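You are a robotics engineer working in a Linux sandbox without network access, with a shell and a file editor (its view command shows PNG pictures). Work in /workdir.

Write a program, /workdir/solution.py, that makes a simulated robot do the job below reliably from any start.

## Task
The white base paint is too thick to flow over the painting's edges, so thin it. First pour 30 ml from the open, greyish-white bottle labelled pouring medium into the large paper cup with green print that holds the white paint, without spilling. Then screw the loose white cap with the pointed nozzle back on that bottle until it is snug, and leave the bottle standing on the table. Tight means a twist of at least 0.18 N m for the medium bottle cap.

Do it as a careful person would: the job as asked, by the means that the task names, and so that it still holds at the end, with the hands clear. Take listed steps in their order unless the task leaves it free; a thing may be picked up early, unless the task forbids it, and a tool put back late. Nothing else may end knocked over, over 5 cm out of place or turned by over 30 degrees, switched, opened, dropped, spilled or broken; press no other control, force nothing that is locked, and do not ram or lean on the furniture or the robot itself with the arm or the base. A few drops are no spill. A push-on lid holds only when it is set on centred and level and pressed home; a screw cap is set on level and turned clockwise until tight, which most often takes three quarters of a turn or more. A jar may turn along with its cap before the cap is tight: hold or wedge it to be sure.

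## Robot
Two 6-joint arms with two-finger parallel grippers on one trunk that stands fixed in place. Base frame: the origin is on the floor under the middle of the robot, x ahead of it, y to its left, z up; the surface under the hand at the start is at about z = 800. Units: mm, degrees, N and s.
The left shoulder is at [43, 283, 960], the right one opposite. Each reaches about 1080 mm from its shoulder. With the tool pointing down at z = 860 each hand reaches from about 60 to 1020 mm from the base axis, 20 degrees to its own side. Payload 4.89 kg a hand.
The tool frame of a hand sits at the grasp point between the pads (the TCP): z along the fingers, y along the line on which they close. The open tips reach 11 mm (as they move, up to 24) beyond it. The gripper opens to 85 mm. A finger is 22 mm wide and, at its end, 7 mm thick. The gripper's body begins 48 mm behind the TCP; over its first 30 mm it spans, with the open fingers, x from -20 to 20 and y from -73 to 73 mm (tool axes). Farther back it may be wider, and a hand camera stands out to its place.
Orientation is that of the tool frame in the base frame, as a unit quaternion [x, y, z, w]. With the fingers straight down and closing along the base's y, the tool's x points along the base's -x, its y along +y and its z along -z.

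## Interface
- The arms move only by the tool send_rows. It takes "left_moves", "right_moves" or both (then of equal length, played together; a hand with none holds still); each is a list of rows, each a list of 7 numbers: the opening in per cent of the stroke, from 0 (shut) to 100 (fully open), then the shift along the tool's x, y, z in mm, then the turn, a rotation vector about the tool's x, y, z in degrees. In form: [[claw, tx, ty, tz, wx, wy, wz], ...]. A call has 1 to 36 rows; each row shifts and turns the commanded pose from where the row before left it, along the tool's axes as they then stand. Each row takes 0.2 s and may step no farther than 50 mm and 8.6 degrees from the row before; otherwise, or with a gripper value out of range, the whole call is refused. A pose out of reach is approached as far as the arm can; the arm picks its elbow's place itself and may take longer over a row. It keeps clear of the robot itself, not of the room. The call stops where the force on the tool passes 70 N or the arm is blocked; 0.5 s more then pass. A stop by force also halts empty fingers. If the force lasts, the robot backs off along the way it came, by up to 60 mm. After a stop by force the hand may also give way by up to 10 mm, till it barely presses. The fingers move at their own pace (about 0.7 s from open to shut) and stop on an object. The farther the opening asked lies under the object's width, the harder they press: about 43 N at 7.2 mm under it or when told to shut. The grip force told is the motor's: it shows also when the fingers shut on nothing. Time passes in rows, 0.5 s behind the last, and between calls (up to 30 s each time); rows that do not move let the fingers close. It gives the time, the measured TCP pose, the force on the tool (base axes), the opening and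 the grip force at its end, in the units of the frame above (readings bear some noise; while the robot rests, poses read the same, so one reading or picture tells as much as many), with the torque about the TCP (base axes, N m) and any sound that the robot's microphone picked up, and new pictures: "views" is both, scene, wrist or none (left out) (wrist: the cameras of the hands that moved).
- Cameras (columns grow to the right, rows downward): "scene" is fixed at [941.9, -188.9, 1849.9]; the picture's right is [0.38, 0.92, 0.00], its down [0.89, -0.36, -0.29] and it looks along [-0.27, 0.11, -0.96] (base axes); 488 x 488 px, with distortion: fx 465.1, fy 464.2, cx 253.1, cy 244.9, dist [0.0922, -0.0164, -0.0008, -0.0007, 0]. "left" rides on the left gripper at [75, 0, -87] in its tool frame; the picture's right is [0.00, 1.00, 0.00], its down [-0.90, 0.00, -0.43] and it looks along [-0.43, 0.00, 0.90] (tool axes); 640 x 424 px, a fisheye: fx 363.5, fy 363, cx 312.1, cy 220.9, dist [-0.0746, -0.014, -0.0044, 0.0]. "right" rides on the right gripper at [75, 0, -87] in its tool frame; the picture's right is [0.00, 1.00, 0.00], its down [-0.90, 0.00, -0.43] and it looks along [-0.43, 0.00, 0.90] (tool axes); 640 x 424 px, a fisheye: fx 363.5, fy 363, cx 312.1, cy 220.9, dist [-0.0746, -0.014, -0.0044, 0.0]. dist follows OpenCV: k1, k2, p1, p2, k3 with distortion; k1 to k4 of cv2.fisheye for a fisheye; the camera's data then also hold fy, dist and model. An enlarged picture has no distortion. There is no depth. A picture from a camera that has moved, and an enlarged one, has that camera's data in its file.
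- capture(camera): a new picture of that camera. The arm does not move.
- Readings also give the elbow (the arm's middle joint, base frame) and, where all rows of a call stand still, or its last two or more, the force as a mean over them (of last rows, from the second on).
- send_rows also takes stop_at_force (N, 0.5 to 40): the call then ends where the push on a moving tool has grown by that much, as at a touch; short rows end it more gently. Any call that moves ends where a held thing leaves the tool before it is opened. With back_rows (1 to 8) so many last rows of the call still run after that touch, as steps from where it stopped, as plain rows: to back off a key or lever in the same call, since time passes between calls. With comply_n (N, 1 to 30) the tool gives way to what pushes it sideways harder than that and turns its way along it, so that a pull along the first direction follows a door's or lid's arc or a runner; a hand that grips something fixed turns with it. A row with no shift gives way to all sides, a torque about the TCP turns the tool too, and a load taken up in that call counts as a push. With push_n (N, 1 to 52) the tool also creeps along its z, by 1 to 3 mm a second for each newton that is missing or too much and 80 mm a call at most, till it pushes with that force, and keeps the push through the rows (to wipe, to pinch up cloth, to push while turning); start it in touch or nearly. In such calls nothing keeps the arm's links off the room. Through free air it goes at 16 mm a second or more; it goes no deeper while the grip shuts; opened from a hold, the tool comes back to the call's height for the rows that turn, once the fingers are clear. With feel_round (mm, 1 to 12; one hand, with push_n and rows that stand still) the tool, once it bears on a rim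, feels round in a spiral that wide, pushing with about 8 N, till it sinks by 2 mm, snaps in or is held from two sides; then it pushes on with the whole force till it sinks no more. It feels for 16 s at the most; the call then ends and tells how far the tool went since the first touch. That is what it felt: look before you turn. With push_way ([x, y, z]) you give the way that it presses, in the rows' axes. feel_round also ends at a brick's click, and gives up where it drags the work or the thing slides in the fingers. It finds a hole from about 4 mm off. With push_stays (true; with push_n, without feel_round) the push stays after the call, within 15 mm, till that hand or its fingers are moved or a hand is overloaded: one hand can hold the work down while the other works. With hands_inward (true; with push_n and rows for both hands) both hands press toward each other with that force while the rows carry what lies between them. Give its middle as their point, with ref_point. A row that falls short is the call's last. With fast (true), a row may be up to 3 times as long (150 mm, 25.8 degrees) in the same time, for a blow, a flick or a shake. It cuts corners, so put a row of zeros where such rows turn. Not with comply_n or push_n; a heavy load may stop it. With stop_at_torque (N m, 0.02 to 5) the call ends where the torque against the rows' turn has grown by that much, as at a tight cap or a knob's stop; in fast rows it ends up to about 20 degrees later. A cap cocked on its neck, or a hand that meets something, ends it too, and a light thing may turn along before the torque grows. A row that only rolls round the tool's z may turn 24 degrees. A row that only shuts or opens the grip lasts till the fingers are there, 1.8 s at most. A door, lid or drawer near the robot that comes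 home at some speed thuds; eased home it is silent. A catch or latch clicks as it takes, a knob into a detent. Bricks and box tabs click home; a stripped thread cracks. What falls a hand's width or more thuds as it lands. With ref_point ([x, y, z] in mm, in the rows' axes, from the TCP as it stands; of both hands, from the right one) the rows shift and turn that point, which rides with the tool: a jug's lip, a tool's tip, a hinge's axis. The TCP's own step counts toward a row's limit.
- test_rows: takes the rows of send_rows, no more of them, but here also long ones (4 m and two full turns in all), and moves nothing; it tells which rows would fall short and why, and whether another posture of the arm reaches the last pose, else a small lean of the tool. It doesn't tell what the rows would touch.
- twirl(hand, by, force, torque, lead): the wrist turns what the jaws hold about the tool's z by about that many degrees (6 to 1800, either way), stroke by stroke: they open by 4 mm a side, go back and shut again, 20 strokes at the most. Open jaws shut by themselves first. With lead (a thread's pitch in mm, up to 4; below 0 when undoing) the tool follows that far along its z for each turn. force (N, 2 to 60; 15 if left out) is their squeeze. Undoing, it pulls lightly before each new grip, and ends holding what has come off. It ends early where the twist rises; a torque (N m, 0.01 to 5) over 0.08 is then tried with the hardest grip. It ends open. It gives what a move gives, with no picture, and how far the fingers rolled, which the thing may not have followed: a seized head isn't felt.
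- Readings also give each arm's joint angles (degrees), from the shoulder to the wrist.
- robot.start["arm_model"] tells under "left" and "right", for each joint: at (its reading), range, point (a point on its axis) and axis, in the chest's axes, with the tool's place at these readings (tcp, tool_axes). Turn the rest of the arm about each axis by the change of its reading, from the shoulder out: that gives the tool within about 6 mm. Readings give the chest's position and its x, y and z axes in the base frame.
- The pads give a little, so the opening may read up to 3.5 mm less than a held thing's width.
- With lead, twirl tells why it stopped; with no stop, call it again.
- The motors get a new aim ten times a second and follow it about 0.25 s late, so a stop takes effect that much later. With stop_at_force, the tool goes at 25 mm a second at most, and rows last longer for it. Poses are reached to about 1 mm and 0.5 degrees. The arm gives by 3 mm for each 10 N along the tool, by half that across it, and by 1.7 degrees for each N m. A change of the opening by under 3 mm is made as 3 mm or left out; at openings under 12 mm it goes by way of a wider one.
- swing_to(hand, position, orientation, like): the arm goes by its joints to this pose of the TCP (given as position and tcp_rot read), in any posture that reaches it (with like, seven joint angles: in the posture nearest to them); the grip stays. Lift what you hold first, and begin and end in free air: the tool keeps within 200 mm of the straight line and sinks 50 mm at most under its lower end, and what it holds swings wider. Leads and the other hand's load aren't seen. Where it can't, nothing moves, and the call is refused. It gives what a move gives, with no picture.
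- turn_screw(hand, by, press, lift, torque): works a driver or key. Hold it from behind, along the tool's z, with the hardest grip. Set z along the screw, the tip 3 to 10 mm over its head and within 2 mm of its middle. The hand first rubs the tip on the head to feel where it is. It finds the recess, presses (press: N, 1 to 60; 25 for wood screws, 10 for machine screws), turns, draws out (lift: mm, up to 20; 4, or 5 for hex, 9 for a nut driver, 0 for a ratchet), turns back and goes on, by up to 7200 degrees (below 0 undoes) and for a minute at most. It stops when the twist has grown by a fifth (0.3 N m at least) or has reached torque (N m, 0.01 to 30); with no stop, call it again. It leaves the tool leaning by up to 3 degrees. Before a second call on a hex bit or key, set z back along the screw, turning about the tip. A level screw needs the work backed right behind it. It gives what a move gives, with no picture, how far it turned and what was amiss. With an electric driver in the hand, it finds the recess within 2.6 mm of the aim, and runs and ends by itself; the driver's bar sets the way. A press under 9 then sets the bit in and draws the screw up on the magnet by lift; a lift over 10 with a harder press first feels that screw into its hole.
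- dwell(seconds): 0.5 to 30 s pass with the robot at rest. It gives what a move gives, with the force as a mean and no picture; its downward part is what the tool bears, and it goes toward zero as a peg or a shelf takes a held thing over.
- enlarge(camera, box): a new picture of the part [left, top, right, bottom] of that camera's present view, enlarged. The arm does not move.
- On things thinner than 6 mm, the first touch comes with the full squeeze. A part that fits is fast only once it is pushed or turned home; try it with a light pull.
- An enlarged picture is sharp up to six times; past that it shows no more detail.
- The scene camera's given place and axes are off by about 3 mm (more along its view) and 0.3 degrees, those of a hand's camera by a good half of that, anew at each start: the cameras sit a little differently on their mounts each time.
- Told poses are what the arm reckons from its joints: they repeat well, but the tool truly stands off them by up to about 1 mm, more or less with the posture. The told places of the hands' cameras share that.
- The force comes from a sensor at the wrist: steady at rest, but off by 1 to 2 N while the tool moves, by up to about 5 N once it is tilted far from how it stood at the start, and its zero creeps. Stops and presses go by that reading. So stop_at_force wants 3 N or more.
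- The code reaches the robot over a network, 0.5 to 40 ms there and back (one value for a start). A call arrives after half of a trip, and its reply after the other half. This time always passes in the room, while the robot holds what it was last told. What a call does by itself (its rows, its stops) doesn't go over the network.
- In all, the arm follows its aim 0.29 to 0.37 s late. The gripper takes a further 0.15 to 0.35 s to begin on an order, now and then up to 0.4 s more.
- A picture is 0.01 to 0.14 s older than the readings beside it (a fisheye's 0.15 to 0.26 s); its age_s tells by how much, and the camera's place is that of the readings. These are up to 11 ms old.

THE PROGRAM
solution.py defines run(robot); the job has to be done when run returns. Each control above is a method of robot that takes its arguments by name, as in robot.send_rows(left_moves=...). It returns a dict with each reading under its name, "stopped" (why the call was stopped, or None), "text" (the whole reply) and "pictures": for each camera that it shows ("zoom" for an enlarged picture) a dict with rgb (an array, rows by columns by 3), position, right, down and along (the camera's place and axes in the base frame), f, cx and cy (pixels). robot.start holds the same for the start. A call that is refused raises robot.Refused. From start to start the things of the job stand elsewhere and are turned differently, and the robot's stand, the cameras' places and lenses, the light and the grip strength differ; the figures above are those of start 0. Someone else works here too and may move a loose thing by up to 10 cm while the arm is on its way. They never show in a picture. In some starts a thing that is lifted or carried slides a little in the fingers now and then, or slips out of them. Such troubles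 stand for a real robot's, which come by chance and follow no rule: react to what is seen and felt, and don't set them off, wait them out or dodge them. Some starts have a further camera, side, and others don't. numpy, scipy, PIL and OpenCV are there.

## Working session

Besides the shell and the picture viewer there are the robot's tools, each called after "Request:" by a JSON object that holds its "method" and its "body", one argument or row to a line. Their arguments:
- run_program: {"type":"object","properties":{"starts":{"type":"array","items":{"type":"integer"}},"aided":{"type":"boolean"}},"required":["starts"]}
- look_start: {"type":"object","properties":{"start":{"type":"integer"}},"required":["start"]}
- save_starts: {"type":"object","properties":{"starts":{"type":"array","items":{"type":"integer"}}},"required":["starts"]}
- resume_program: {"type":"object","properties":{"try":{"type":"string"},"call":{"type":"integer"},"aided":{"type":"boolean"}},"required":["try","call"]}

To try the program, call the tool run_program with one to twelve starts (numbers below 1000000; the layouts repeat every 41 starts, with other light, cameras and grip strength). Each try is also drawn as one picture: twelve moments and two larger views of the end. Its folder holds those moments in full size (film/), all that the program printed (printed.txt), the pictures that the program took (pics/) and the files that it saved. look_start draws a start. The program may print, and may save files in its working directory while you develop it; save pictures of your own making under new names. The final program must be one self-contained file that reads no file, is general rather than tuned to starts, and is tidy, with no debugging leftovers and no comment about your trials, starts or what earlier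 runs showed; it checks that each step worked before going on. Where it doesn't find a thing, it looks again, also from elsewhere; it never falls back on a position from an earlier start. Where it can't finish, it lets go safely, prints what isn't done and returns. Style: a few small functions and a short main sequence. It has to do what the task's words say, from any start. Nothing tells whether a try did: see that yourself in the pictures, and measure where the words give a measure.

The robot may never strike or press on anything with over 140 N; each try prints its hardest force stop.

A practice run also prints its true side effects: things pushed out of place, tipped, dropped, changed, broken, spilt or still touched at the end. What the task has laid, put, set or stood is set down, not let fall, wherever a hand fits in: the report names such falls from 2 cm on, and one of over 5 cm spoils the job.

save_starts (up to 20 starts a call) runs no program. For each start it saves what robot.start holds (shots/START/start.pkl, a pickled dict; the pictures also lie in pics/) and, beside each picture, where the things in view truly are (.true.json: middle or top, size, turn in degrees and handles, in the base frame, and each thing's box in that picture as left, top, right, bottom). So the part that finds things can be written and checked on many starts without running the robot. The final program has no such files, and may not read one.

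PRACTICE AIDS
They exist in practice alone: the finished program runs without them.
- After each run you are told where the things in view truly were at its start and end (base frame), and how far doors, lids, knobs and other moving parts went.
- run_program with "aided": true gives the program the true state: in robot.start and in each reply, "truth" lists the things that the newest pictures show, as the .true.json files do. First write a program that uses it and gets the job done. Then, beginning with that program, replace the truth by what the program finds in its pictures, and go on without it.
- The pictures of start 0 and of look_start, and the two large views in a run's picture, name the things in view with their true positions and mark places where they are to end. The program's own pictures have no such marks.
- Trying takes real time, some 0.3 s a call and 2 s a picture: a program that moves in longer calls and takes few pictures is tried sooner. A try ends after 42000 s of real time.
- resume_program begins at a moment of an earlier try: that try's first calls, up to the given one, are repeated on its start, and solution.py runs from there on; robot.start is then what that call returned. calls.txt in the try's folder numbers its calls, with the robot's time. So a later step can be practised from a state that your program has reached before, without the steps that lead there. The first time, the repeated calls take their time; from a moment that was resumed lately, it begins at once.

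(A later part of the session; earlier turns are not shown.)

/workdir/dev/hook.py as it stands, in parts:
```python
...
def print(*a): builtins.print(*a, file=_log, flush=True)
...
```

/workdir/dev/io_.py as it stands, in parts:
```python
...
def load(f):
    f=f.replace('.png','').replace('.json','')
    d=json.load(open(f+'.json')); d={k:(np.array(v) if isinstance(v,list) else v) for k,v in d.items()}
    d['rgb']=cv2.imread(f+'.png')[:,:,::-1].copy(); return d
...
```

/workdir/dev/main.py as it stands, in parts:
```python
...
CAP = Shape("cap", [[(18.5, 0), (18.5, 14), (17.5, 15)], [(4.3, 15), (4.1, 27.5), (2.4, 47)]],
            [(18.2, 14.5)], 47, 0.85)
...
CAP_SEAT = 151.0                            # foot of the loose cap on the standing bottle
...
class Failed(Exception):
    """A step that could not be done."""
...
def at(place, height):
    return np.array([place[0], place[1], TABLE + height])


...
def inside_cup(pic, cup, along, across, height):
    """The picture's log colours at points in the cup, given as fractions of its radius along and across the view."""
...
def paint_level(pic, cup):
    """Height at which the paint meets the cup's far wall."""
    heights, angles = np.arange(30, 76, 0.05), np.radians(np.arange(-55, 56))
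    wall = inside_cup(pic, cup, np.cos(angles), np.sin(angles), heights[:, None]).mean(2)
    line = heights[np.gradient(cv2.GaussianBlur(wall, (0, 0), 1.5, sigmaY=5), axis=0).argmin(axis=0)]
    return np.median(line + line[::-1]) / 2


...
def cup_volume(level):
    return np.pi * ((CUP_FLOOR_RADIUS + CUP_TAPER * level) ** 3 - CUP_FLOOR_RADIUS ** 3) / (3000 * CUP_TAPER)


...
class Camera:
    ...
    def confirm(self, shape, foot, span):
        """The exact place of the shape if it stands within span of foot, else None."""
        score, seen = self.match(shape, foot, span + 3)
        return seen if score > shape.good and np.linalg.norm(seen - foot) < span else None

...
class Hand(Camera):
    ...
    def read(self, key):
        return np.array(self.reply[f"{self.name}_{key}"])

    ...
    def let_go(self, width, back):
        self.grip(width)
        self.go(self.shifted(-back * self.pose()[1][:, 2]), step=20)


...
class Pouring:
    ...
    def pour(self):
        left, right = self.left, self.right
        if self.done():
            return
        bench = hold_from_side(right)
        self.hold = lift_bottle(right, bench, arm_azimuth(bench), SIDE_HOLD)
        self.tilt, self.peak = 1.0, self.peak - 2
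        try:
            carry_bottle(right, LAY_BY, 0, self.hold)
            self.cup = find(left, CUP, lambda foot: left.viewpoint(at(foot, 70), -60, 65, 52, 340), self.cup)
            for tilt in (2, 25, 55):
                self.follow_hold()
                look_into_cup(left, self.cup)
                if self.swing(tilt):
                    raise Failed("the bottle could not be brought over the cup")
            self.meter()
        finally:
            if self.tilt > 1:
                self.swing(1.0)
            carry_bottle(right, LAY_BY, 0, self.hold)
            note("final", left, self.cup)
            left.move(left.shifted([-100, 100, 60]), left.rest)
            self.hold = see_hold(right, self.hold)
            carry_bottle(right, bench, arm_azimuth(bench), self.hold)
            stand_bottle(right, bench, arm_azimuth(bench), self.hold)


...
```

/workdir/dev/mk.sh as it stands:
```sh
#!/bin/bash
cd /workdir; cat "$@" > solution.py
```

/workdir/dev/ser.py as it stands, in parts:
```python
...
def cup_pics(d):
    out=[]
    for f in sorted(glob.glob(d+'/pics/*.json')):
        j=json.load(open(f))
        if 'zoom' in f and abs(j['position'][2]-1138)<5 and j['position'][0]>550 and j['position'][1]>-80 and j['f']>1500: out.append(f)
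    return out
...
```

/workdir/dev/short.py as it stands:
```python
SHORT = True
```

Request:
{"method": "run_program", "body": {
  "starts": [40,1230,4101,8202,12303,20504,41005,82006,123008,410013],
  "aided": true
}}

```text
start 40: the program ran to its end; ended at 393 s after 228 calls; force stops 0; side effects: none; picture: runs/028_start40/film.png
truly, at the start (base frame, mm): pouring medium bottle middle [1028.0, 32.0, 880.0], turned -90.0 degrees; large white paint cup middle [936.0, -24.0, 842.0], turned -77.0 degrees; airbrush middle [610.0, 259.0, 806.0], turned 82.0 degrees; airbrush trigger middle [643.0, 265.0, 807.0], slid to -0.0 (shut 0.0, open 4.0); air hose middle [591.0, -216.0, 804.0]; pressure knob middle [819.0, -302.0, 968.0], turned to 120.0 degrees (shut 0.0, open 240.0); wet painting middle [818.0, 371.0, 826.0], turned -96.0 degrees; small empty cup middle [300.0, -260.0, 827.0], turned -90.0 degrees; crumpled paper towel middle [693.0, -71.0, 808.0]; medium bottle cap middle [750.0, 120.0, 823.0], turned -90.0 degrees; turquoise paint bottle cap middle [450.0, -530.0, 944.0], turned -68.0 degrees; kitchen scale middle [375.0, -390.0, 809.0], turned -90.0 degrees; bleed valve middle [819.0, -302.0, 864.0], slid to -0.0 (shut 0.0, open 4.0); yellow paint bottle cap middle [340.0, -530.0, 944.0], turned -89.0 degrees; painting spatula middle [724.0, 25.0, 807.0], turned -9.0 degrees; turquoise paint bottle middle [450.0, -530.0, 874.0], turned -68.0 degrees
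truly, at the end (base frame, mm): pouring medium bottle middle [435.0, 192.0, 880.0], turned -56.0 degrees; large white paint cup middle [936.0, -24.0, 842.0], turned -77.0 degrees; turquoise paint bottle cap middle [450.0, -530.0, 944.0], turned -68.0 degrees; yellow paint bottle cap middle [340.0, -530.0, 944.0], turned -89.0 degrees; medium bottle cap middle [435.0, 192.0, 972.0], turned -38.0 degrees; turquoise paint bottle middle [450.0, -530.0, 874.0], turned -68.0 degrees; kitchen scale middle [375.0, -390.0, 809.0], turned -90.0 degrees; small empty cup middle [300.0, -260.0, 827.0], turned -90.0 degrees; yellow paint bottle middle [340.0, -530.0, 874.0], turned -89.0 degrees; kitchen scale tare button middle [289.0, -445.0, 819.0], slid to -0.0 (shut 0.0, open 2.0); air hose middle [591.0, -216.0, 804.0]; pressure knob middle [819.0, -302.0, 968.0], turned to 120.0 degrees (shut 0.0, open 240.0)
truly, parts that move: airbrush trigger slides from 0 (shut) to 4 (open) mm: -0 at the start, -0 to -0 on the way, -0 at the end; pressure knob turns from 0 (shut) to 240 (open) degrees: 120 at the start, 120 to 120 on the way, 120 at the end; bleed valve slides from 0 (shut) to 4 (open) mm: -0 at the start, -0 to -0 on the way, -0 at the end; kitchen scale tare button slides from 0 (shut) to 2 (open) mm: -0 at the start, -0 to -0 on the way, -0 at the end; first leg lock turns from 0 (shut) to 70 (open) degrees: -0 at the start, -0 to -0 on the way, -0 at the end; first tripod leg slides from 0 (shut) to 180 (open) mm: -0 at the start, -0 to -0 on the way, -0 at the end; compressor switch turns from 14 (shut) to -14 (open) degrees: 14 at the start, 14 to 14 on the way, 14 at the end

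start 1230: the program ran to its end; ended at 353 s after 207 calls; force stops 0; side effects: none; picture: runs/028_start1230/film.png
truly, at the start (base frame, mm): pouring medium bottle middle [1010.0, -51.0, 880.0], turned 65.0 degrees; large white paint cup middle [863.0, 6.0, 842.0], turned 179.0 degrees; air hose middle [591.0, -215.0, 804.0]; pressure knob middle [819.0, -302.0, 968.0], turned to 120.0 degrees (shut 0.0, open 240.0); crumpled paper towel middle [693.0, -71.0, 808.0]; airbrush middle [610.0, 259.0, 806.0], turned 82.0 degrees; small empty cup middle [300.0, -260.0, 827.0], turned -90.0 degrees; turquoise paint bottle cap middle [450.0, -530.0, 944.0], turned -68.0 degrees; kitchen scale middle [375.0, -390.0, 809.0], turned -90.0 degrees; painting spatula middle [724.0, 25.0, 807.0], turned -9.0 degrees; yellow paint bottle cap middle [340.0, -530.0, 944.0], turned -89.0 degrees; medium bottle cap middle [750.0, 120.0, 823.0], turned -90.0 degrees; stir stick middle [796.0, -55.0, 801.0], turned 2.0 degrees
truly, at the end (base frame, mm): pouring medium bottle middle [446.0, 207.0, 880.0], turned 125.0 degrees; large white paint cup middle [863.0, 6.0, 842.0], turned 179.0 degrees; turquoise paint bottle cap middle [450.0, -530.0, 944.0], turned -68.0 degrees; yellow paint bottle cap middle [340.0, -530.0, 944.0], turned -89.0 degrees; medium bottle cap middle [446.0, 207.0, 972.0], turned -34.0 degrees; turquoise paint bottle middle [450.0, -530.0, 874.0], turned -68.0 degrees; kitchen scale middle [375.0, -390.0, 809.0], turned -90.0 degrees; small empty cup middle [300.0, -260.0, 827.0], turned -90.0 degrees; yellow paint bottle middle [340.0, -530.0, 874.0], turned -89.0 degrees; kitchen scale tare button middle [289.0, -445.0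, 819.0], slid to -0.0 (shut 0.0, open 2.0); air hose middle [591.0, -215.0, 804.0]; pressure knob middle [819.0, -302.0, 968.0], turned to 120.0 degrees (shut 0.0, open 240.0)
truly, parts that move: pressure knob turns from 0 (shut) to 240 (open) degrees: 120 at the start, 120 to 120 on the way, 120 at the end; kitchen scale tare button slides from 0 (shut) to 2 (open) mm: -0 at the start, -0 to -0 on the way, -0 at the end; first leg lock turns from 0 (shut) to 70 (open) degrees: -0 at the start, -0 to -0 on the way, -0 at the end; first tripod leg slides from 0 (shut) to 180 (open) mm: -0 at the start, -0 to -0 on the way, -0 at the end; compressor switch turns from 14 (shut) to -14 (open) degrees: 14 at the start, 14 to 14 on the way, 14 at the end; airbrush trigger slides from 0 (shut) to 4 (open) mm: -0 at the start, -0 to -0 on the way, -0 at the end; bleed valve slides from 0 (shut) to 4 (open) mm: -0 at the start, -0 to -0 on the way, -0 at the end

start 4101: the program ran to its end; ended at 395 s after 226 calls; force stops 0; side effects: none; picture: runs/028_start4101/film.png
truly, at the start (base frame, mm): pouring medium bottle middle [978.0, -129.0, 880.0], turned -25.0 degrees; large white paint cup middle [863.0, -131.0, 842.0], turned 173.0 degrees; pressure knob middle [769.0, -402.0, 968.0], turned to 120.0 degrees (shut 0.0, open 240.0); air hose middle [541.0, -316.0, 804.0]; airbrush middle [560.0, 159.0, 806.0], turned 82.0 degrees; turquoise paint bottle cap middle [400.0, -630.0, 944.0], turned -68.0 degrees; crumpled paper towel middle [643.0, -171.0, 808.0]
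truly, at the end (base frame, mm): pouring medium bottle middle [443.0, 208.0, 880.0], turned 48.0 degrees; large white paint cup middle [863.0, -131.0, 842.0], turned 173.0 degrees; medium bottle cap middle [443.0, 208.0, 972.0], turned -36.0 degrees; turquoise paint bottle cap middle [400.0, -630.0, 944.0], turned -68.0 degrees; air hose middle [541.0, -316.0, 804.0]; small empty cup middle [250.0, -360.0, 827.0], turned -90.0 degrees; pressure knob middle [769.0, -402.0, 968.0], turned to 120.0 degrees (shut 0.0, open 240.0); salmon paint cup middle [597.0, 600.0, 827.0], turned -90.0 degrees; navy paint cup middle [632.0, 513.0, 827.0], turned -90.0 degrees; yellow paint bottle cap middle [290.0, -630.0, 944.0], turned -89.0 degrees; kitchen scale middle [325.0, -490.0, 809.0], turned -90.0 degrees; turquoise paint bottle middle [400.0, -630.0, 874.0], turned -68.0 degrees
truly, parts that move: pressure knob turns from 0 (shut) to 240 (open) degrees: 120 at the start, 120 to 120 on the way, 120 at the end; first leg lock turns from 0 (shut) to 70 (open) degrees: -0 at the start, -0 to -0 on the way, -0 at the end; first tripod leg slides from 0 (shut) to 180 (open) mm: -0 at the start, -0 to -0 on the way, -0 at the end; airbrush trigger slides from 0 (shut) to 4 (open) mm: -0 at the start, -0 to -0 on the way, -0 at the end; bleed valve slides from 0 (shut) to 4 (open) mm: -0 at the start, -0 to -0 on the way, -0 at the end; compressor switch turns from 14 (shut) to -14 (open) degrees: 14 at the start, 14 to 14 on the way, 14 at the end

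start 8202: the program ran to its end; ended at 348 s after 203 calls; force stops 0; side effects: none; picture: runs/028_start8202/film.png
truly, at the start (base frame, mm): pouring medium bottle middle [1001.0, -95.0, 880.0], turned -101.0 degrees; large white paint cup middle [888.0, -39.0, 842.0], turned 56.0 degrees; pressure knob middle [769.0, -352.0, 968.0], turned to 120.0 degrees (shut 0.0, open 240.0); air hose middle [541.0, -266.0, 804.0]; airbrush middle [560.0, 209.0, 806.0], turned 82.0 degrees; crumpled paper towel middle [643.0, -121.0, 808.0]; wet painting middle [768.0, 321.0, 826.0], turned -96.0 degrees; bleed valve middle [769.0, -352.0, 864.0], slid to -0.0 (shut 0.0, open 4.0); painting spatula middle [674.0, -25.0, 807.0], turned -9.0 degrees; medium bottle cap middle [700.0, 70.0, 823.0], turned -90.0 degrees; stir stick middle [746.0, -105.0, 801.0], turned 2.0 degrees
truly, at the end (base frame, mm): pouring medium bottle middle [438.0, 200.0, 880.0], turned -34.0 degrees; large white paint cup middle [888.0, -39.0, 842.0], turned 56.0 degrees; turquoise paint bottle cap middle [400.0, -580.0, 944.0], turned -68.0 degrees; medium bottle cap middle [438.0, 200.0, 972.0], turned -34.0 degrees; yellow paint bottle cap middle [290.0, -580.0, 944.0], turned -89.0 degrees; air hose middle [541.0, -266.0, 804.0]; small empty cup middle [250.0, -310.0, 827.0], turned -90.0 degrees; kitchen scale middle [325.0, -440.0, 809.0], turned -90.0 degrees; pressure knob middle [769.0, -352.0, 968.0], turned to 120.0 degrees (shut 0.0, open 240.0); turquoise paint bottle middle [400.0, -580.0, 874.0], turned -68.0 degrees; navy paint cup middle [632.0, 563.0, 827.0], turned -90.0 degrees; salmon paint cup middle [597.0, 650.0, 827.0], turned -90.0 degrees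; yellow paint bottle middle [290.0, -580.0, 874.0], turned -89.0 degrees; kitchen scale tare button middle [239.0, -495.0, 819.0], slid to -0.0 (shut 0.0, open 2.0)
truly, parts that move: pressure knob turns from 0 (shut) to 240 (open) degrees: 120 at the start, 120 to 120 on the way, 120 at the end; bleed valve slides from 0 (shut) to 4 (open) mm: -0 at the start, -0 to -0 on the way, -0 at the end; kitchen scale tare button slides from 0 (shut) to 2 (open) mm: -0 at the start, -0 to -0 on the way, -0 at the end; first leg lock turns from 0 (shut) to 70 (open) degrees: -0 at the start, -0 to -0 on the way, -0 at the end; first tripod leg slides from 0 (shut) to 180 (open) mm: -0 at the start, -0 to -0 on the way, -0 at the end; airbrush trigger slides from 0 (shut) to 4 (open) mm: -0 at the start, -0 to -0 on the way, -0 at the end; compressor switch turns from 14 (shut) to -14 (open) degrees: 14 at the start, 14 to 14 on the way, 14 at the end

start 12303: the program ran to its end; ended at 351 s after 211 calls; force stops 0; side effects: none; picture: runs/028_start12303/film.png
truly, at the start (base frame, mm): pouring medium bottle middle [990.0, -41.0, 880.0], turned 49.0 degrees; large white paint cup middle [865.0, 11.0, 842.0], turned -90.0 degrees; pressure knob middle [769.0, -302.0, 968.0], turned to 120.0 degrees (shut 0.0, open 240.0); airbrush middle [560.0, 259.0, 806.0], turned 82.0 degrees; air hose middle [541.0, -216.0, 804.0]; turquoise paint bottle cap middle [400.0, -530.0, 944.0], turned -68.0 degrees; medium bottle cap middle [700.0, 120.0, 823.0], turned -90.0 degrees; painting spatula middle [674.0, 25.0, 807.0], turned -9.0 degrees; bleed valve middle [769.0, -302.0, 864.0], slid to -0.0 (shut 0.0, open 4.0); yellow paint bottle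 cap middle [290.0, -530.0, 944.0], turned -89.0 degrees; kitchen scale middle [325.0, -390.0, 809.0], turned -90.0 degrees; crumpled paper towel middle [643.0, -71.0, 808.0]; small empty cup middle [250.0, -260.0, 827.0], turned -90.0 degrees; turquoise paint bottle middle [400.0, -530.0, 874.0], turned -68.0 degrees; wet painting middle [768.0, 371.0, 826.0], turned -96.0 degrees; compressor switch middle [783.0, -435.0, 893.0], turned to 14.0 degrees (shut 14.0, open -14.0)
truly, at the end (base frame, mm): pouring medium bottle middle [438.0, 200.0, 880.0], turned 104.0 degrees; large white paint cup middle [865.0, 11.0, 842.0], turned -90.0 degrees; turquoise paint bottle cap middle [400.0, -530.0, 944.0], turned -68.0 degrees; yellow paint bottle cap middle [290.0, -530.0, 944.0], turned -89.0 degrees; medium bottle cap middle [438.0, 200.0, 972.0], turned -39.0 degrees; turquoise paint bottle middle [400.0, -530.0, 874.0], turned -68.0 degrees; kitchen scale middle [325.0, -390.0, 809.0], turned -90.0 degrees; pressure knob middle [769.0, -302.0, 968.0], turned to 120.0 degrees (shut 0.0, open 240.0); yellow paint bottle middle [290.0, -530.0, 874.0], turned -89.0 degrees; small empty cup middle [250.0, -260.0, 827.0], turned -90.0 degrees; air hose middle [541.0, -216.0, 804.0]; kitchen scale tare button middle [239.0, -445.0, 819.0], slid to -0.0 (shut 0.0, open 2.0); navy paint cup middle [632.0, 613.0, 827.0], turned -90.0 degrees; salmon paint cup middle [597.0, 700.0, 827.0], turned -90.0 degrees
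truly, parts that move: pressure knob turns from 0 (shut) to 240 (open) degrees: 120 at the start, 120 to 120 on the way, 120 at the end; bleed valve slides from 0 (shut) to 4 (open) mm: -0 at the start, -0 to -0 on the way, -0 at the end; compressor switch turns from 14 (shut) to -14 (open) degrees: 14 at the start, 14 to 14 on the way, 14 at the end; kitchen scale tare button slides from 0 (shut) to 2 (open) mm: -0 at the start, -0 to -0 on the way, -0 at the end; first leg lock turns from 0 (shut) to 70 (open) degrees: -0 at the start, -0 to -0 on the way, -0 at the end; first tripod leg slides from 0 (shut) to 180 (open) mm: -0 at the start, -0 to -0 on the way, -0 at the end; airbrush trigger slides from 0 (shut) to 4 (open) mm: -0 at the start, -0 to -0 on the way, -0 at the end

start 20504: the program ran to its end; ended at 328 s after 195 calls; force stops 0; side effects: none; picture: runs/028_start20504/film.png
truly, at the start (base frame, mm): pouring medium bottle middle [1005.0, -54.0, 880.0], turned 71.0 degrees; large white paint cup middle [871.0, -100.0, 842.0], turned -60.0 degrees; pressure knob middle [769.0, -352.0, 968.0], turned to 120.0 degrees (shut 0.0, open 240.0); air hose middle [541.0, -266.0, 804.0]; crumpled paper towel middle [643.0, -121.0, 808.0]; turquoise paint bottle cap middle [400.0, -580.0, 944.0], turned -68.0 degrees; small empty cup middle [250.0, -310.0, 827.0], turned -90.0 degrees; kitchen scale middle [325.0, -440.0, 809.0], turned -90.0 degrees; airbrush middle [560.0, 209.0, 806.0], turned 82.0 degrees; painting spatula middle [674.0, -25.0, 807.0], turned -9.0 degrees; yellow paint bottle cap middle [290.0, -580.0, 944.0], turned -89.0 degrees; compressor switch middle [783.0, -485.0, 893.0], turned to 14.0 degrees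 (shut 14.0, open -14.0); stir stick middle [746.0, -105.0, 801.0], turned 2.0 degrees; turquoise paint bottle middle [400.0, -580.0, 874.0], turned -68.0 degrees
truly, at the end (base frame, mm): pouring medium bottle middle [436.0, 201.0, 880.0], turned 125.0 degrees; large white paint cup middle [871.0, -100.0, 842.0], turned -60.0 degrees; turquoise paint bottle cap middle [400.0, -580.0, 944.0], turned -68.0 degrees; medium bottle cap middle [436.0, 201.0, 972.0], turned -41.0 degrees; yellow paint bottle cap middle [290.0, -580.0, 944.0], turned -89.0 degrees; air hose middle [541.0, -266.0, 804.0]; pressure knob middle [769.0, -352.0, 968.0], turned to 120.0 degrees (shut 0.0, open 240.0); small empty cup middle [250.0, -310.0, 827.0], turned -90.0 degrees; kitchen scale middle [325.0, -440.0, 809.0], turned -90.0 degrees; turquoise paint bottle middle [400.0, -580.0, 874.0], turned -68.0 degrees; navy paint cup middle [632.0, 563.0, 827.0], turned -90.0 degrees; salmon paint cup middle [597.0, 650.0, 827.0], turned -90.0 degrees; yellow paint bottle middle [290.0, -580.0, 874.0], turned -89.0 degrees; kitchen scale tare button middle [239.0, -495.0, 819.0], slid to -0.0 (shut 0.0, open 2.0)
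truly, parts that move: pressure knob turns from 0 (shut) to 240 (open) degrees: 120 at the start, 120 to 120 on the way, 120 at the end; compressor switch turns from 14 (shut) to -14 (open) degrees: 14 at the start, 14 to 14 on the way, 14 at the end; kitchen scale tare button slides from 0 (shut) to 2 (open) mm: -0 at the start, -0 to -0 on the way, -0 at the end; first leg lock turns from 0 (shut) to 70 (open) degrees: -0 at the start, -0 to -0 on the way, -0 at the end; first tripod leg slides from 0 (shut) to 180 (open) mm: -0 at the start, -0 to -0 on the way, -0 at the end; airbrush trigger slides from 0 (shut) to 4 (open) mm: -0 at the start, -0 to -0 on the way, -0 at the end; bleed valve slides from 0 (shut) to 4 (open) mm: -0 at the start, -0 to -0 on the way, -0 at the end

start 41005: the program ran to its end; ended at 336 s after 199 calls; force stops 0; side effects: none; picture: runs/028_start41005/film.png
truly, at the start (base frame, mm): pouring medium bottle middle [955.0, -13.0, 880.0], turned -16.0 degrees; large white paint cup middle [856.0, -81.0, 842.0], turned -177.0 degrees; airbrush middle [560.0, 209.0, 806.0], turned 82.0 degrees; medium bottle cap middle [700.0, 70.0, 823.0], turned -90.0 degrees; painting spatula middle [674.0, -25.0, 807.0], turned -9.0 degrees; wet painting middle [768.0, 321.0, 826.0], turned -96.0 degrees; air hose middle [541.0, -265.0, 804.0]; crumpled paper towel middle [643.0, -121.0, 808.0]; pressure knob middle [769.0, -352.0, 968.0], turned to 120.0 degrees (shut 0.0, open 240.0)
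truly, at the end (base frame, mm): pouring medium bottle middle [438.0, 199.0, 880.0], turned 45.0 degrees; large white paint cup middle [856.0, -81.0, 842.0], turned -177.0 degrees; turquoise paint bottle cap middle [400.0, -580.0, 944.0], turned -68.0 degrees; medium bottle cap middle [438.0, 199.0, 972.0], turned -34.0 degrees; yellow paint bottle cap middle [290.0, -580.0, 944.0], turned -89.0 degrees; air hose middle [541.0, -265.0, 804.0]; small empty cup middle [250.0, -310.0, 827.0], turned -90.0 degrees; pressure knob middle [769.0, -352.0, 968.0], turned to 120.0 degrees (shut 0.0, open 240.0); kitchen scale middle [325.0, -440.0, 809.0], turned -90.0 degrees; turquoise paint bottle middle [400.0, -580.0, 874.0], turned -68.0 degrees; navy paint cup middle [632.0, 563.0, 827.0], turned -90.0 degrees; salmon paint cup middle [597.0, 650.0, 827.0], turned -90.0 degrees; yellow paint bottle middle [290.0, -580.0, 874.0], turned -89.0 degrees; kitchen scale tare button middle [239.0, -495.0, 819.0], slid to -0.0 (shut 0.0, open 2.0)
truly, parts that move: pressure knob turns from 0 (shut) to 240 (open) degrees: 120 at the start, 120 to 120 on the way, 120 at the end; kitchen scale tare button slides from 0 (shut) to 2 (open) mm: -0 at the start, -0 to -0 on the way, -0 at the end; first leg lock turns from 0 (shut) to 70 (open) degrees: -0 at the start, -0 to -0 on the way, -0 at the end; first tripod leg slides from 0 (shut) to 180 (open) mm: -0 at the start, -0 to -0 on the way, -0 at the end; bleed valve slides from 0 (shut) to 4 (open) mm: -0 at the start, -0 to -0 on the way, -0 at the end; airbrush trigger slides from 0 (shut) to 4 (open) mm: -0 at the start, -0 to -0 on the way, -0 at the end; compressor switch turns from 14 (shut) to -14 (open) degrees: 14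 at the start, 14 to 14 on the way, 14 at the end

start 82006: the program ran to its end; ended at 456 s after 262 calls; force stops 0; side effects: none; picture: runs/028_start82006/film.png
truly, at the start (base frame, mm): pouring medium bottle middle [984.0, -20.0, 880.0], turned -162.0 degrees; large white paint cup middle [871.0, -43.0, 842.0], turned -13.0 degrees; pressure knob middle [769.0, -302.0, 968.0], turned to 120.0 degrees (shut 0.0, open 240.0); air hose middle [541.0, -215.0, 804.0]; wet painting middle [768.0, 371.0, 826.0], turned -96.0 degrees; airbrush middle [560.0, 259.0, 806.0], turned 82.0 degrees; crumpled paper towel middle [643.0, -71.0, 808.0]; bleed valve middle [769.0, -302.0, 864.0], slid to -0.0 (shut 0.0, open 4.0); medium bottle cap middle [700.0, 120.0, 823.0], turned -90.0 degrees; painting spatula middle [674.0, 25.0, 807.0], turned -9.0 degrees; first tripod leg middle [952.0, 230.0, 901.0], slid to -0.0 (shut 0.0, open 180.0); first leg lock middle [927.0, 205.0, 877.0], turned to -0.0 degrees (shut 0.0, open 70.0); stir stick middle [746.0, -55.0, 801.0], turned 2.0 degrees; navy paint cup middle [632.0, 613.0, 827.0], turned -90.0 degrees; turquoise paint bottle cap middle [400.0, -530.0, 944.0], turned -68.0 degrees; small empty cup middle [250.0, -260.0, 827.0], turned -90.0 degrees
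truly, at the end (base frame, mm): pouring medium bottle middle [436.0, 198.0, 880.0], turned -107.0 degrees; large white paint cup middle [871.0, -43.0, 842.0], turned -13.0 degrees; turquoise paint bottle cap middle [400.0, -530.0, 944.0], turned -68.0 degrees; yellow paint bottle cap middle [290.0, -530.0, 944.0], turned -89.0 degrees; medium bottle cap middle [436.0, 198.0, 972.0], turned -51.0 degrees; turquoise paint bottle middle [400.0, -530.0, 874.0], turned -68.0 degrees; kitchen scale middle [325.0, -390.0, 809.0], turned -90.0 degrees; pressure knob middle [769.0, -302.0, 968.0], turned to 120.0 degrees (shut 0.0, open 240.0); yellow paint bottle middle [290.0, -530.0, 874.0], turned -89.0 degrees; small empty cup middle [250.0, -260.0, 827.0], turned -90.0 degrees; air hose middle [541.0, -215.0, 804.0]; kitchen scale tare button middle [239.0, -445.0, 819.0], slid to -0.0 (shut 0.0, open 2.0); navy paint cup middle [632.0, 613.0, 827.0], turned -90.0 degrees; salmon paint cup middle [597.0, 700.0, 827.0], turned -90.0 degrees
truly, parts that move: pressure knob turns from 0 (shut) to 240 (open) degrees: 120 at the start, 120 to 120 on the way, 120 at the end; bleed valve slides from 0 (shut) to 4 (open) mm: -0 at the start, -0 to -0 on the way, -0 at the end; first tripod leg slides from 0 (shut) to 180 (open) mm: -0 at the start, -0 to -0 on the way, -0 at the end; first leg lock turns from 0 (shut) to 70 (open) degrees: -0 at the start, -0 to -0 on the way, -0 at the end; compressor switch turns from 14 (shut) to -14 (open) degrees: 14 at the start, 14 to 14 on the way, 14 at the end; kitchen scale tare button slides from 0 (shut) to 2 (open) mm: -0 at the start, -0 to -0 on the way, -0 at the end; airbrush trigger slides from 0 (shut) to 4 (open) mm: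 -0 at the start, -0 to -0 on the way, -0 at the end

start 123008: the program ran to its end; ended at 358 s after 212 calls; force stops 0; side effects: none; picture: runs/028_start123008/film.png
truly, at the start (base frame, mm): pouring medium bottle middle [954.0, -86.0, 880.0], turned 6.0 degrees; large white paint cup middle [865.0, -39.0, 842.0], turned -90.0 degrees; pressure knob middle [769.0, -352.0, 968.0], turned to 120.0 degrees (shut 0.0, open 240.0); air hose middle [541.0, -266.0, 804.0]; crumpled paper towel middle [643.0, -121.0, 808.0]; bleed valve middle [769.0, -352.0, 864.0], slid to -0.0 (shut 0.0, open 4.0); airbrush middle [560.0, 209.0, 806.0], turned 82.0 degrees; painting spatula middle [674.0, -25.0, 807.0], turned -9.0 degrees
truly, at the end (base frame, mm): pouring medium bottle middle [436.0, 199.0, 880.0], turned 72.0 degrees; large white paint cup middle [865.0, -39.0, 842.0], turned -90.0 degrees; turquoise paint bottle cap middle [400.0, -580.0, 944.0], turned -68.0 degrees; medium bottle cap middle [436.0, 199.0, 972.0], turned -32.0 degrees; yellow paint bottle cap middle [290.0, -580.0, 944.0], turned -89.0 degrees; air hose middle [541.0, -266.0, 804.0]; small empty cup middle [250.0, -310.0, 827.0], turned -90.0 degrees; pressure knob middle [769.0, -352.0, 968.0], turned to 120.0 degrees (shut 0.0, open 240.0); kitchen scale middle [325.0, -440.0, 809.0], turned -90.0 degrees; turquoise paint bottle middle [400.0, -580.0, 874.0], turned -68.0 degrees; navy paint cup middle [632.0, 563.0, 827.0], turned -90.0 degrees; salmon paint cup middle [597.0, 650.0, 827.0], turned -90.0 degrees; yellow paint bottle middle [290.0, -580.0, 874.0], turned -89.0 degrees; kitchen scale tare button middle [239.0, -495.0, 819.0], slid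 to -0.0 (shut 0.0, open 2.0)
truly, parts that move: pressure knob turns from 0 (shut) to 240 (open) degrees: 120 at the start, 120 to 120 on the way, 120 at the end; bleed valve slides from 0 (shut) to 4 (open) mm: -0 at the start, -0 to -0 on the way, -0 at the end; kitchen scale tare button slides from 0 (shut) to 2 (open) mm: -0 at the start, -0 to -0 on the way, -0 at the end; first leg lock turns from 0 (shut) to 70 (open) degrees: -0 at the start, -0 to -0 on the way, -0 at the end; first tripod leg slides from 0 (shut) to 180 (open) mm: -0 at the start, -0 to -0 on the way, -0 at the end; airbrush trigger slides from 0 (shut) to 4 (open) mm: -0 at the start, -0 to -0 on the way, -0 at the end; compressor switch turns from 14 (shut) to -14 (open) degrees: 14 at the start, 14 to 14 on the way, 14 at the end

start 410013: the program ran to its end; ended at 328 s after 199 calls; force stops 0; side effects: none; picture: runs/028_start410013/film.png
truly, at the start (base frame, mm): pouring medium bottle middle [978.0, -18.0, 880.0], turned -90.0 degrees; large white paint cup middle [874.0, -40.0, 842.0], turned -14.0 degrees; pressure knob middle [769.0, -352.0, 968.0], turned to 120.0 degrees (shut 0.0, open 240.0); air hose middle [541.0, -266.0, 804.0]; compressor switch middle [783.0, -485.0, 893.0], turned to 14.0 degrees (shut 14.0, open -14.0); crumpled paper towel middle [643.0, -121.0, 808.0]; air compressor middle [821.0, -430.0, 897.0], turned -90.0 degrees; turquoise paint bottle cap middle [400.0, -580.0, 944.0], turned -68.0 degrees; airbrush middle [560.0, 209.0, 806.0], turned 82.0 degrees; airbrush trigger middle [593.0, 215.0, 807.0], slid to -0.0 (shut 0.0, open 4.0); stir stick middle [746.0, -105.0, 801.0], turned 2.0 degrees; turquoise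 paint bottle middle [400.0, -580.0, 874.0], turned -68.0 degrees; painting spatula middle [674.0, -25.0, 807.0], turned -9.0 degrees; kitchen scale middle [325.0, -440.0, 809.0], turned -90.0 degrees; yellow paint bottle cap middle [290.0, -580.0, 944.0], turned -89.0 degrees; medium bottle cap middle [700.0, 70.0, 823.0], turned -90.0 degrees
truly, at the end (base frame, mm): pouring medium bottle middle [446.0, 201.0, 880.0], turned -30.0 degrees; large white paint cup middle [874.0, -40.0, 842.0], turned -14.0 degrees; turquoise paint bottle cap middle [400.0, -580.0, 944.0], turned -68.0 degrees; medium bottle cap middle [446.0, 201.0, 972.0], turned -45.0 degrees; yellow paint bottle cap middle [290.0, -580.0, 944.0], turned -89.0 degrees; air hose middle [541.0, -266.0, 804.0]; small empty cup middle [250.0, -310.0, 827.0], turned -90.0 degrees; pressure knob middle [769.0, -352.0, 968.0], turned to 120.0 degrees (shut 0.0, open 240.0); kitchen scale middle [325.0, -440.0, 809.0], turned -90.0 degrees; turquoise paint bottle middle [400.0, -580.0, 874.0], turned -68.0 degrees; navy paint cup middle [632.0, 563.0, 827.0], turned -90.0 degrees; salmon paint cup middle [597.0, 650.0, 827.0], turned -90.0 degrees; yellow paint bottle middle [290.0, -580.0, 874.0], turned -89.0 degrees; kitchen scale tare button middle [239.0, -495.0, 819.0], slid to -0.0 (shut 0.0, open 2.0)
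truly, parts that move: pressure knob turns from 0 (shut) to 240 (open) degrees: 120 at the start, 120 to 120 on the way, 120 at the end; compressor switch turns from 14 (shut) to -14 (open) degrees: 14 at the start, 14 to 14 on the way, 14 at the end; airbrush trigger slides from 0 (shut) to 4 (open) mm: -0 at the start, -0 to -0 on the way, -0 at the end; kitchen scale tare button slides from 0 (shut) to 2 (open) mm: -0 at the start, -0 to -0 on the way, -0 at the end; first leg lock turns from 0 (shut) to 70 (open) degrees: -0 at the start, -0 to -0 on the way, -0 at the end; first tripod leg slides from 0 (shut) to 180 (open) mm: -0 at the start, -0 to -0 on the way, -0 at the end; bleed valve slides from 0 (shut) to 4 (open) mm: -0 at the start, -0 to -0 on the way, -0 at the end
```

```bash
cd /workdir; python3 dev/sum.py 028
```

```text
== 028_start40 n21 86.0:0.1 *86.5:-4.1 87.7:-3.7 88.9:9.6r(e1) 88.4:9.4r(e1) 89.6:13.0 90.5:20.7 90.1:23.3 90.3:25.5 90.3:29.0 90.2:31.5 | final 31.8 touch 159.9 None touch 151.6 on twirl 243.0 149.5 | hold s 0.60 err [9 1 2] ch 9
== 028_start1230 n18 80.5:0.0 83.0:-3.9 84.2:-3.9 85.4:-3.9 86.6:0.4 87.5:8.8r(e2) 87.7:14.1r(e9) 88.2:19.3r(e15) 88.3:22.5r(e16) 88.5:21.5 89.4:30.4 | final 31.3 touch 162.1 None touch 152.4 on twirl 245.0 149.6 | hold s 0.65 err [4 1 4] ch 2
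== 028_start4101 n19 88.0:0.2 90.5:-2.8 91.7:6.1 91.9:9.5 92.8:17.0 92.8:20.2 93.1:25.9 92.7:27.7 92.8:29.2 | final 29.2 touch 159.7 None touch 150.7 on twirl 241.0 150.1 | hold s 0.71 err [6 1 4] ch 4
   Trying again: the bottle slid in the fingers
== 028_start8202 n17 85.0:0.2 87.5:-2.9 88.7:7.0 88.7:10.6 89.7:17.4 89.7:21.8 89.7:25.7 89.5:27.1 89.7:29.3 | final 29.6 touch 160.1 None touch 151.0 on twirl 242.0 148.7 | hold s 0.63 err [4 1 3] ch 1
== 028_start12303 n19 88.5:0.7 91.0:8.1 91.4:14.3 91.8:20.2 91.7:24.4 91.5:27.1 91.5:29.0 91.6:30.4 | final 30.1 touch 160.7 None touch 151.8 on twirl 248.0 149.2 | hold s 0.59 err [6 1 5] ch 2
== 028_start20504 n16 87.5:-0.5 90.0:18.6r(e-0) 88.5:19.0 89.4:21.7 89.6:25.4 89.5:28.6 89.4:30.4 | final 30.5 touch 151.5 on twirl 247.0 149.3 | hold s 0.63 err [3 1 3] ch 3
== 028_start41005 n16 85.0:0.0 87.5:6.1 88.1:12.4 88.6:18.1 88.7:23.1 88.6:24.9 88.7:27.5 88.7:29.9 | final 30.0 touch 159.5 None touch 151.0 on twirl 244.0 148.8 | hold s 0.65 err [3 1 1] ch 2
== 028_start82006 n28 85.5:0.2 88.0:3.2 89.1:9.5 89.6:15.7 89.9:22.8 *87.4:23.4 87.9:23.6 88.4:24.2 *86.8:24.5 87.2:24.2 87.7:24.2 88.2:24.3 *86.6:24.3 87.1:24.2 87.6:24.4 88.1:24.4 88.5:24.8 88.9:25.5 89.2:31.5 | final 31.6 touch 159.9 None touch 151.3 on twirl 246.0 149.1 | hold s 0.58 err [2 1 4] ch 8
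   Trying again: the bottle slid in the fingers
== 028_start123008 n18 87.5:-0.1 90.0:3.3 91.0:10.0 91.5:15.9 91.8:19.8 92.1:24.0 91.9:25.8 92.0:28.0 92.1:31.5 | final 32.3 touch 160.5 None touch 151.8 on twirl 244.0 148.7 | hold s 0.60 err [3 1 1] ch 2
== 028_start410013 n17 87.5:0.1 90.0:8.1 90.3:13.5 90.9:20.2 90.7:23.3 90.8:26.4 90.7:28.6 90.7:30.8 | final 30.9 touch 152.2 on twirl 247.0 149.0 | hold s 0.57 err [5 1 5] ch 1
```

```bash
cd /workdir; cat dev/cupv.py; grep -h " vol \|final" runs/028_start1230/log.txt | tail -12 | awk '{printf "%s/%s ", $3,$8} END{print ""}'; grep -h " vol \|final" runs/028_start20504/log.txt | tail -8 | awk '{printf "%s/%s ", $3,$8} END{print ""}'; sed -n 1,14p dev/ser.py; cat dev/t24.py; python3 dev/cupv.py runs/028_start1230 -12 0
```

```text
import sys,glob; sys.path.insert(0,'/workdir/dev')
from main import *; from io_ import *; from mont import mont; from ser import cup_pics
d=sys.argv[1]; fs=cup_pics(d); a,b=int(sys.argv[2]),int(sys.argv[3]); ims=[]
for f in fs[a:b or None]:
    pic=load(f); im=stretch(pic['rgb'],1,99.7)[:,:,::-1]; n=im.shape[0]; im=cv2.resize(im[int(n*.25):int(n*.85),int(n*.15):int(n*.87)],(384,320),interpolation=cv2.INTER_AREA); cv2.putText(im,f[-13:-10],(4,14),0,.5,(0,255,255)); ims.append(im)
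cv2.imwrite('/workdir/v/b.png',mont(ims,4))
0.0/-9.0 -3.9/-9.0 -3.9/-9.0 -3.9/-9.0 0.4/-9.0 1.5/7.0 9.2/12.2 14.6/17.4 16.3/20.5 21.5/20.7 30.4/29.2 31.3/ 
-0.5/-9.0 -0.1/17.3 19.0/18.4 21.7/21.0 25.4/21.4 28.6/27.7 30.4/29.4 30.5/ 
import sys,glob,time; sys.path.insert(0,'/workdir/dev')
from main import *; from io_ import *
def cup_pics(d):
    out=[]
    for f in sorted(glob.glob(d+'/pics/*.json')):
        j=json.load(open(f))
        if 'zoom' in f and abs(j['position'][2]-1138)<5 and j['position'][0]>550 and j['position'][1]>-80 and j['f']>1500: out.append(f)
    return out
def series(d,C):
    fs=cup_pics(d); p=load(fs[0]); s,C=fit(p,CUP,C,14)
    R=sorted(glob.glob(d+'/pics/*right.json'))
    v0=None
    for f in fs:
        p=load(f); line=paint_line(p,C); m=(line+line[::-1])/2; v=paint_volume(p,C)
import sys; sys.path.insert(0,'/workdir/dev')
import main; from main import *; from io_ import *; from ser import cup_pics; import glob,re,time
main.note=lambda *a:None
for d in sorted(sum([glob.glob('/workdir/runs/'+p+'*') for p in sys.argv[1:]],[])):
    try:
        L=open(d+'/log.txt').read(); m=re.findall(r"vol \S+ cup (\S+) (\S+)",L)[-1]; C=np.array([float(m[0]),float(m[1]),800])
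    except Exception: C=np.array([843,-93,800.]); C=fit(load(cup_pics(d)[0]),CUP,C,8)[1]
    P=[load(f) for f in cup_pics(d)][4:]; it=iter(P); main.look_into_cup=lambda l,c: next(it)
    G=Gauge(None,C,0); out=[]; t=time.process_time()
    for p in P[1:]:
        a=G.added(); e=cup_volume(paint_level(p,C))-G.base; out.append('%.1f'%a+('[e%.1f]'%e if abs(a-e)>.1 else '')+'(%.0f)'%G.by_spots)
    print(d[14:],'%.2fs'%((time.process_time()-t)/len(P)),' '.join(out[-13:]))
```

View /workdir/v/b.png

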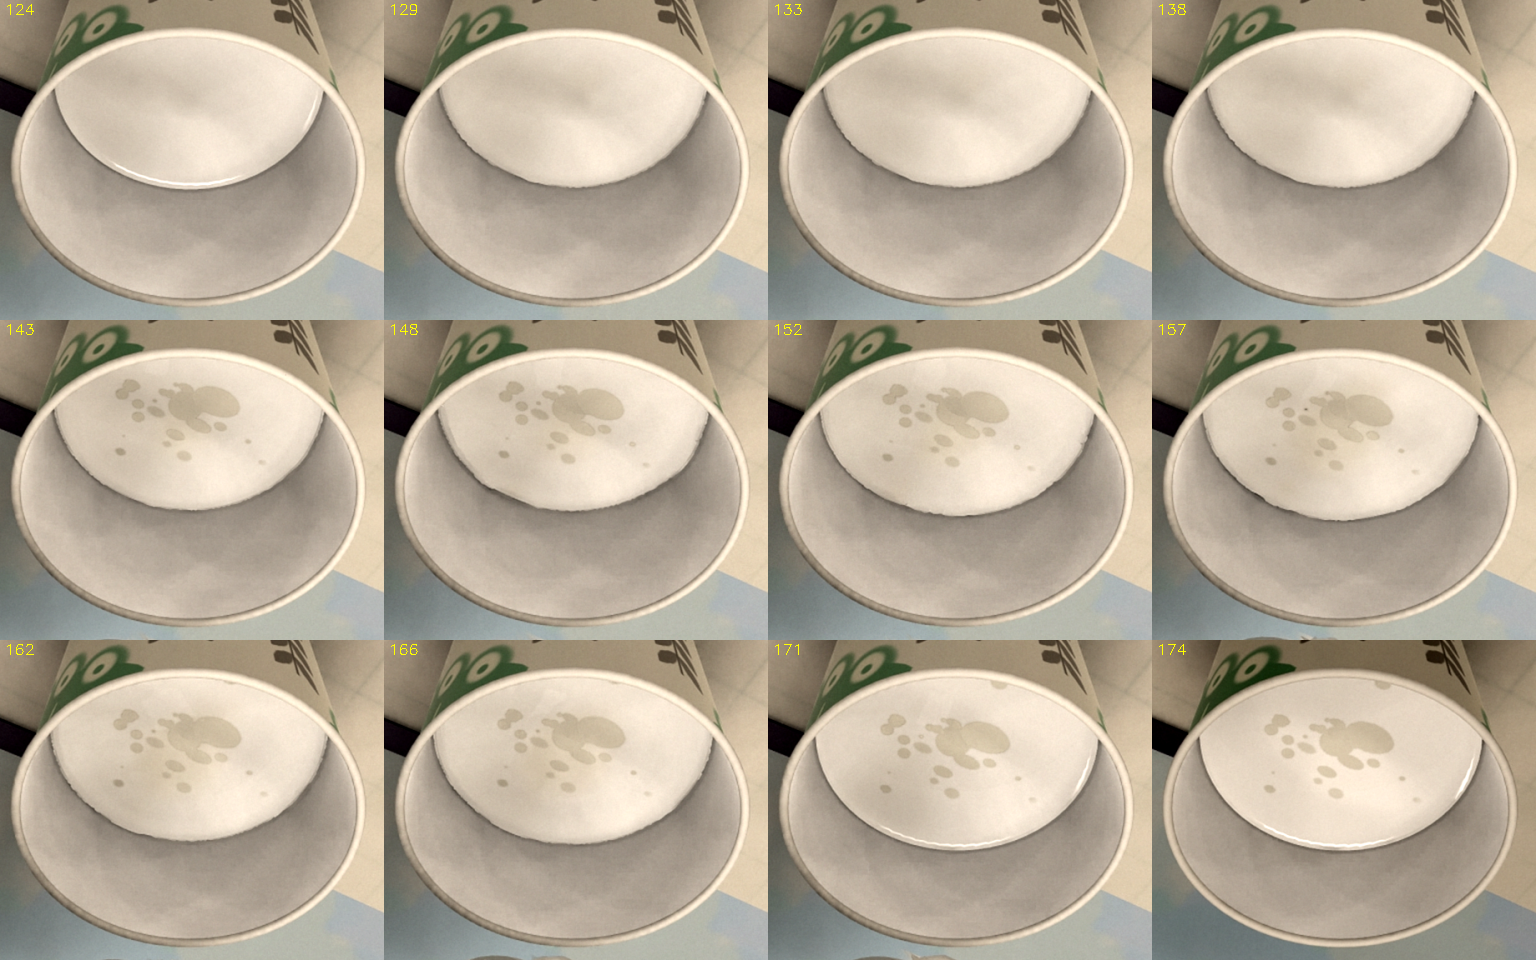

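```bash
cd /workdir/dev; cat > t33.py <<'EOF'
import sys; sys.path.insert(0,'/workdir/dev')
import main; from main import *; from io_ import *; from ser import cup_pics; import glob,re,time
from multiprocessing import Pool
def line_of(pic,cup):
    heights, angles = np.arange(30, 76, 0.05), np.radians(np.arange(-55, 56))
    wall = inside_cup(pic, cup, np.cos(angles), np.sin(angles), heights[:, None]).mean(2)
    return heights[np.gradient(cv2.GaussianBlur(wall, (0, 0), 1.5, sigmaY=5), axis=0).argmin(axis=0)]
def rough(line):
    x=np.linspace(-1,1,len(line)); return np.median(abs(line-np.polyval(np.polyfit(x,line,4),x)))
def job(d):
    L=open(d+'/log.txt').read(); m=re.findall(r"vol \S+ cup (\S+) (\S+)",L)
    if len(m)<8: return ''
    C=np.array([float(m[-1][0]),float(m[-1][1]),800]); P=[load(f) for f in cup_pics(d)]; out=[]
    v0=cup_volume(paint_level(P[4],C)); r0=rough(line_of(P[4],C))
    for p in P[-10:]: out.append('%4.1f/%02.0f'%(cup_volume(paint_level(p,C))-v0,100*rough(line_of(p,C))))
    return d[14:].ljust(16)+'r0 %02.0f | '%(100*r0)+' '.join(out)
if __name__=='__main__':
  with Pool(2) as P:
    for r in P.map(job,sorted(glob.glob('/workdir/runs/02[3458]*'))):
        if r: print(r)
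EOF
OMP_NUM_THREADS=1 python3 t33.py
```

```text
023_start18     r0 01 |  0.0/01 -1.4/14 10.7/01 15.5/01 20.6/01 23.5/01 25.9/01 28.4/01 30.5/01 30.6/01
023_start19     r0 01 | 15.4/02 15.4/01 16.2/01 17.9/01 21.4/01 25.3/01 26.9/01 28.9/02 30.2/01 29.8/01
023_start20     r0 01 | -0.3/14  0.5/02  4.7/01 12.3/01 18.1/01 24.2/01 26.5/01 28.4/01 30.4/01 30.4/01
023_start21     r0 01 |  0.3/26  0.7/18  7.0/02 15.1/01 20.2/01 24.0/01 27.1/01 28.2/01 30.0/01 30.2/01
023_start22     r0 01 |  0.1/01 -0.1/01  0.6/02  3.1/02  7.6/01 13.9/02 19.4/02 24.1/01 29.5/01 29.8/01
023_start23     r0 01 |  0.0/01  0.0/01  1.1/01 10.5/01 15.9/01 21.1/01 25.2/01 27.9/01 30.0/01 30.4/01
023_start24     r0 01 |  0.1/28  1.3/01  7.1/01 12.7/01 17.5/01 20.4/01 25.9/01 28.3/01 29.3/01 29.6/01
023_start25     r0 02 | -0.2/01 -0.4/01 -0.3/01  5.6/01 11.2/01 15.9/01 22.5/01 26.5/01 28.8/01 28.7/01
024_start20     r0 01 |  0.1/01  1.7/29  6.4/01 11.7/01 19.1/01 24.1/01 26.7/01 28.7/01 30.5/01 30.7/01
024_start26     r0 01 |  4.1/10  7.2/01 15.2/01 20.6/01 23.8/01 25.2/01 26.6/01 28.4/01 30.3/01 30.8/01
024_start27     r0 01 |  0.0/02  1.4/13 13.2/02 17.4/01 22.1/02 24.9/01 27.3/01 28.4/02 30.8/01 30.7/01
024_start28     r0 01 | -0.3/01 -0.3/01 -0.2/01  6.2/02 11.5/01 17.3/02 22.0/01 24.7/01 36.6/01 36.9/01
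024_start30     r0 01 | -0.2/01  2.8/24  9.1/01 15.0/01 21.4/01 23.9/01 25.6/01 27.7/01 29.1/01 29.1/01
024_start32     r0 01 |  0.0/19  0.3/06  7.0/01 12.1/01 18.6/01 23.1/01 26.2/01 27.6/01 29.5/01 29.5/01
025_start29     r0 01 | -3.4/06 -3.4/06  6.9/02  9.8/01 15.3/01 20.4/01 24.5/01 26.8/01 29.3/01 29.7/02
025_start31     r0 01 |  0.1/01  1.5/07  6.4/02 12.1/02 19.2/01 22.8/02 25.9/02 28.2/01 30.8/01 30.9/01
025_start33     r0 01 |  0.6/07  0.7/01  5.6/01 11.5/01 18.0/01 22.8/01 26.9/01 28.3/01 29.9/01 29.7/02
025_start35     r0 01 | -0.9/01 -1.0/01 -0.9/01 -1.0/01  0.1/08  5.1/01 10.6/01 16.4/01 29.1/01 29.6/01
025_start36     r0 01 |  2.0/01  6.2/02 13.3/01 19.3/01 24.3/01 26.1/01 27.0/01 28.4/01 30.3/01 30.9/01
025_start37     r0 01 |  0.0/01  0.1/01  5.0/01 11.5/01 18.7/01 22.5/01 25.2/01 27.4/01 29.3/01 29.2/01
025_start38     r0 02 |  1.5/01  6.4/01 12.0/01 18.3/01 23.0/02 26.5/01 27.3/01 28.6/02 30.8/01 30.6/01
025_start39     r0 01 |  3.6/02  4.1/01  7.3/01 13.7/01 18.3/02 21.7/01 24.7/01 27.5/01 29.1/01 28.6/01
025_start40     r0 01 | -0.1/01 -1.6/16  2.1/17 10.4/05 16.2/01 21.9/01 24.6/01 27.0/01 29.3/01 29.4/01
028_start1230   r0 01 | -3.5/08 -3.5/09  0.8/08  1.9/08  9.6/07 15.0/13 16.7/10 21.8/12 30.8/01 31.7/01
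028_start123008 r0 01 | -0.2/01  3.2/21  9.9/01 15.8/01 19.7/01 23.9/01 25.7/01 27.9/01 31.4/01 32.2/01
028_start12303  r0 01 |  0.1/24  0.4/27  7.8/01 14.0/01 19.9/01 24.1/01 26.8/01 28.7/01 30.2/01 29.8/01
028_start20504  r0 01 |  0.1/01 -0.1/01 -0.7/08 -0.3/09 18.8/26 21.5/12 25.2/01 28.4/01 30.2/01 30.3/01
028_start40     r0 01 | -3.6/12  1.5/09  1.4/10 13.1/01 20.8/01 23.4/01 25.6/01 29.1/01 31.6/01 31.9/01
028_start410013 r0 01 | -0.4/30  0.3/20  8.3/01 13.7/01 20.4/02 23.5/01 26.6/01 28.8/01 31.0/01 31.1/02
028_start41005  r0 01 |  0.5/22  0.2/09  6.3/01 12.6/01 18.3/01 23.3/01 25.1/01 27.7/01 30.1/01 30.2/01
028_start4101   r0 02 |  0.2/01 -2.8/13  6.1/01  9.5/02 17.0/01 20.2/01 25.9/01 27.7/01 29.2/01 29.2/01
028_start82006  r0 01 | 23.9/01 24.0/01 24.0/01 23.9/01 24.1/01 24.1/01 24.5/01 25.2/01 31.2/01 31.3/01
028_start8202   r0 01 |  0.0/01 -3.1/08  6.8/08 10.4/01 17.2/01 21.6/01 25.5/01 26.9/01 29.1/01 29.5/01
```

```bash
cd /workdir/dev; python3 - <<'EOF'
s=open('main.py').read()
def rep(a,b):
    global s
    assert s.count(a)==1,(s.count(a),a)
    s=s.replace(a,b)
rep('''    finally:
        right.let_go(85, 80)
''','''    finally:
        right.let_go(85, 80)
    if left.confirm(CAP._replace(good=0.5), at(bottle, CAP_SEAT - 2), 12) is None:
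        raise Failed("the capped bottle is not seen standing")
''')
open('main.py','w').write(s)
EOF
./mk.sh dev/main.py dev/short.py dev/hook.py
```

```text
(no output)
```

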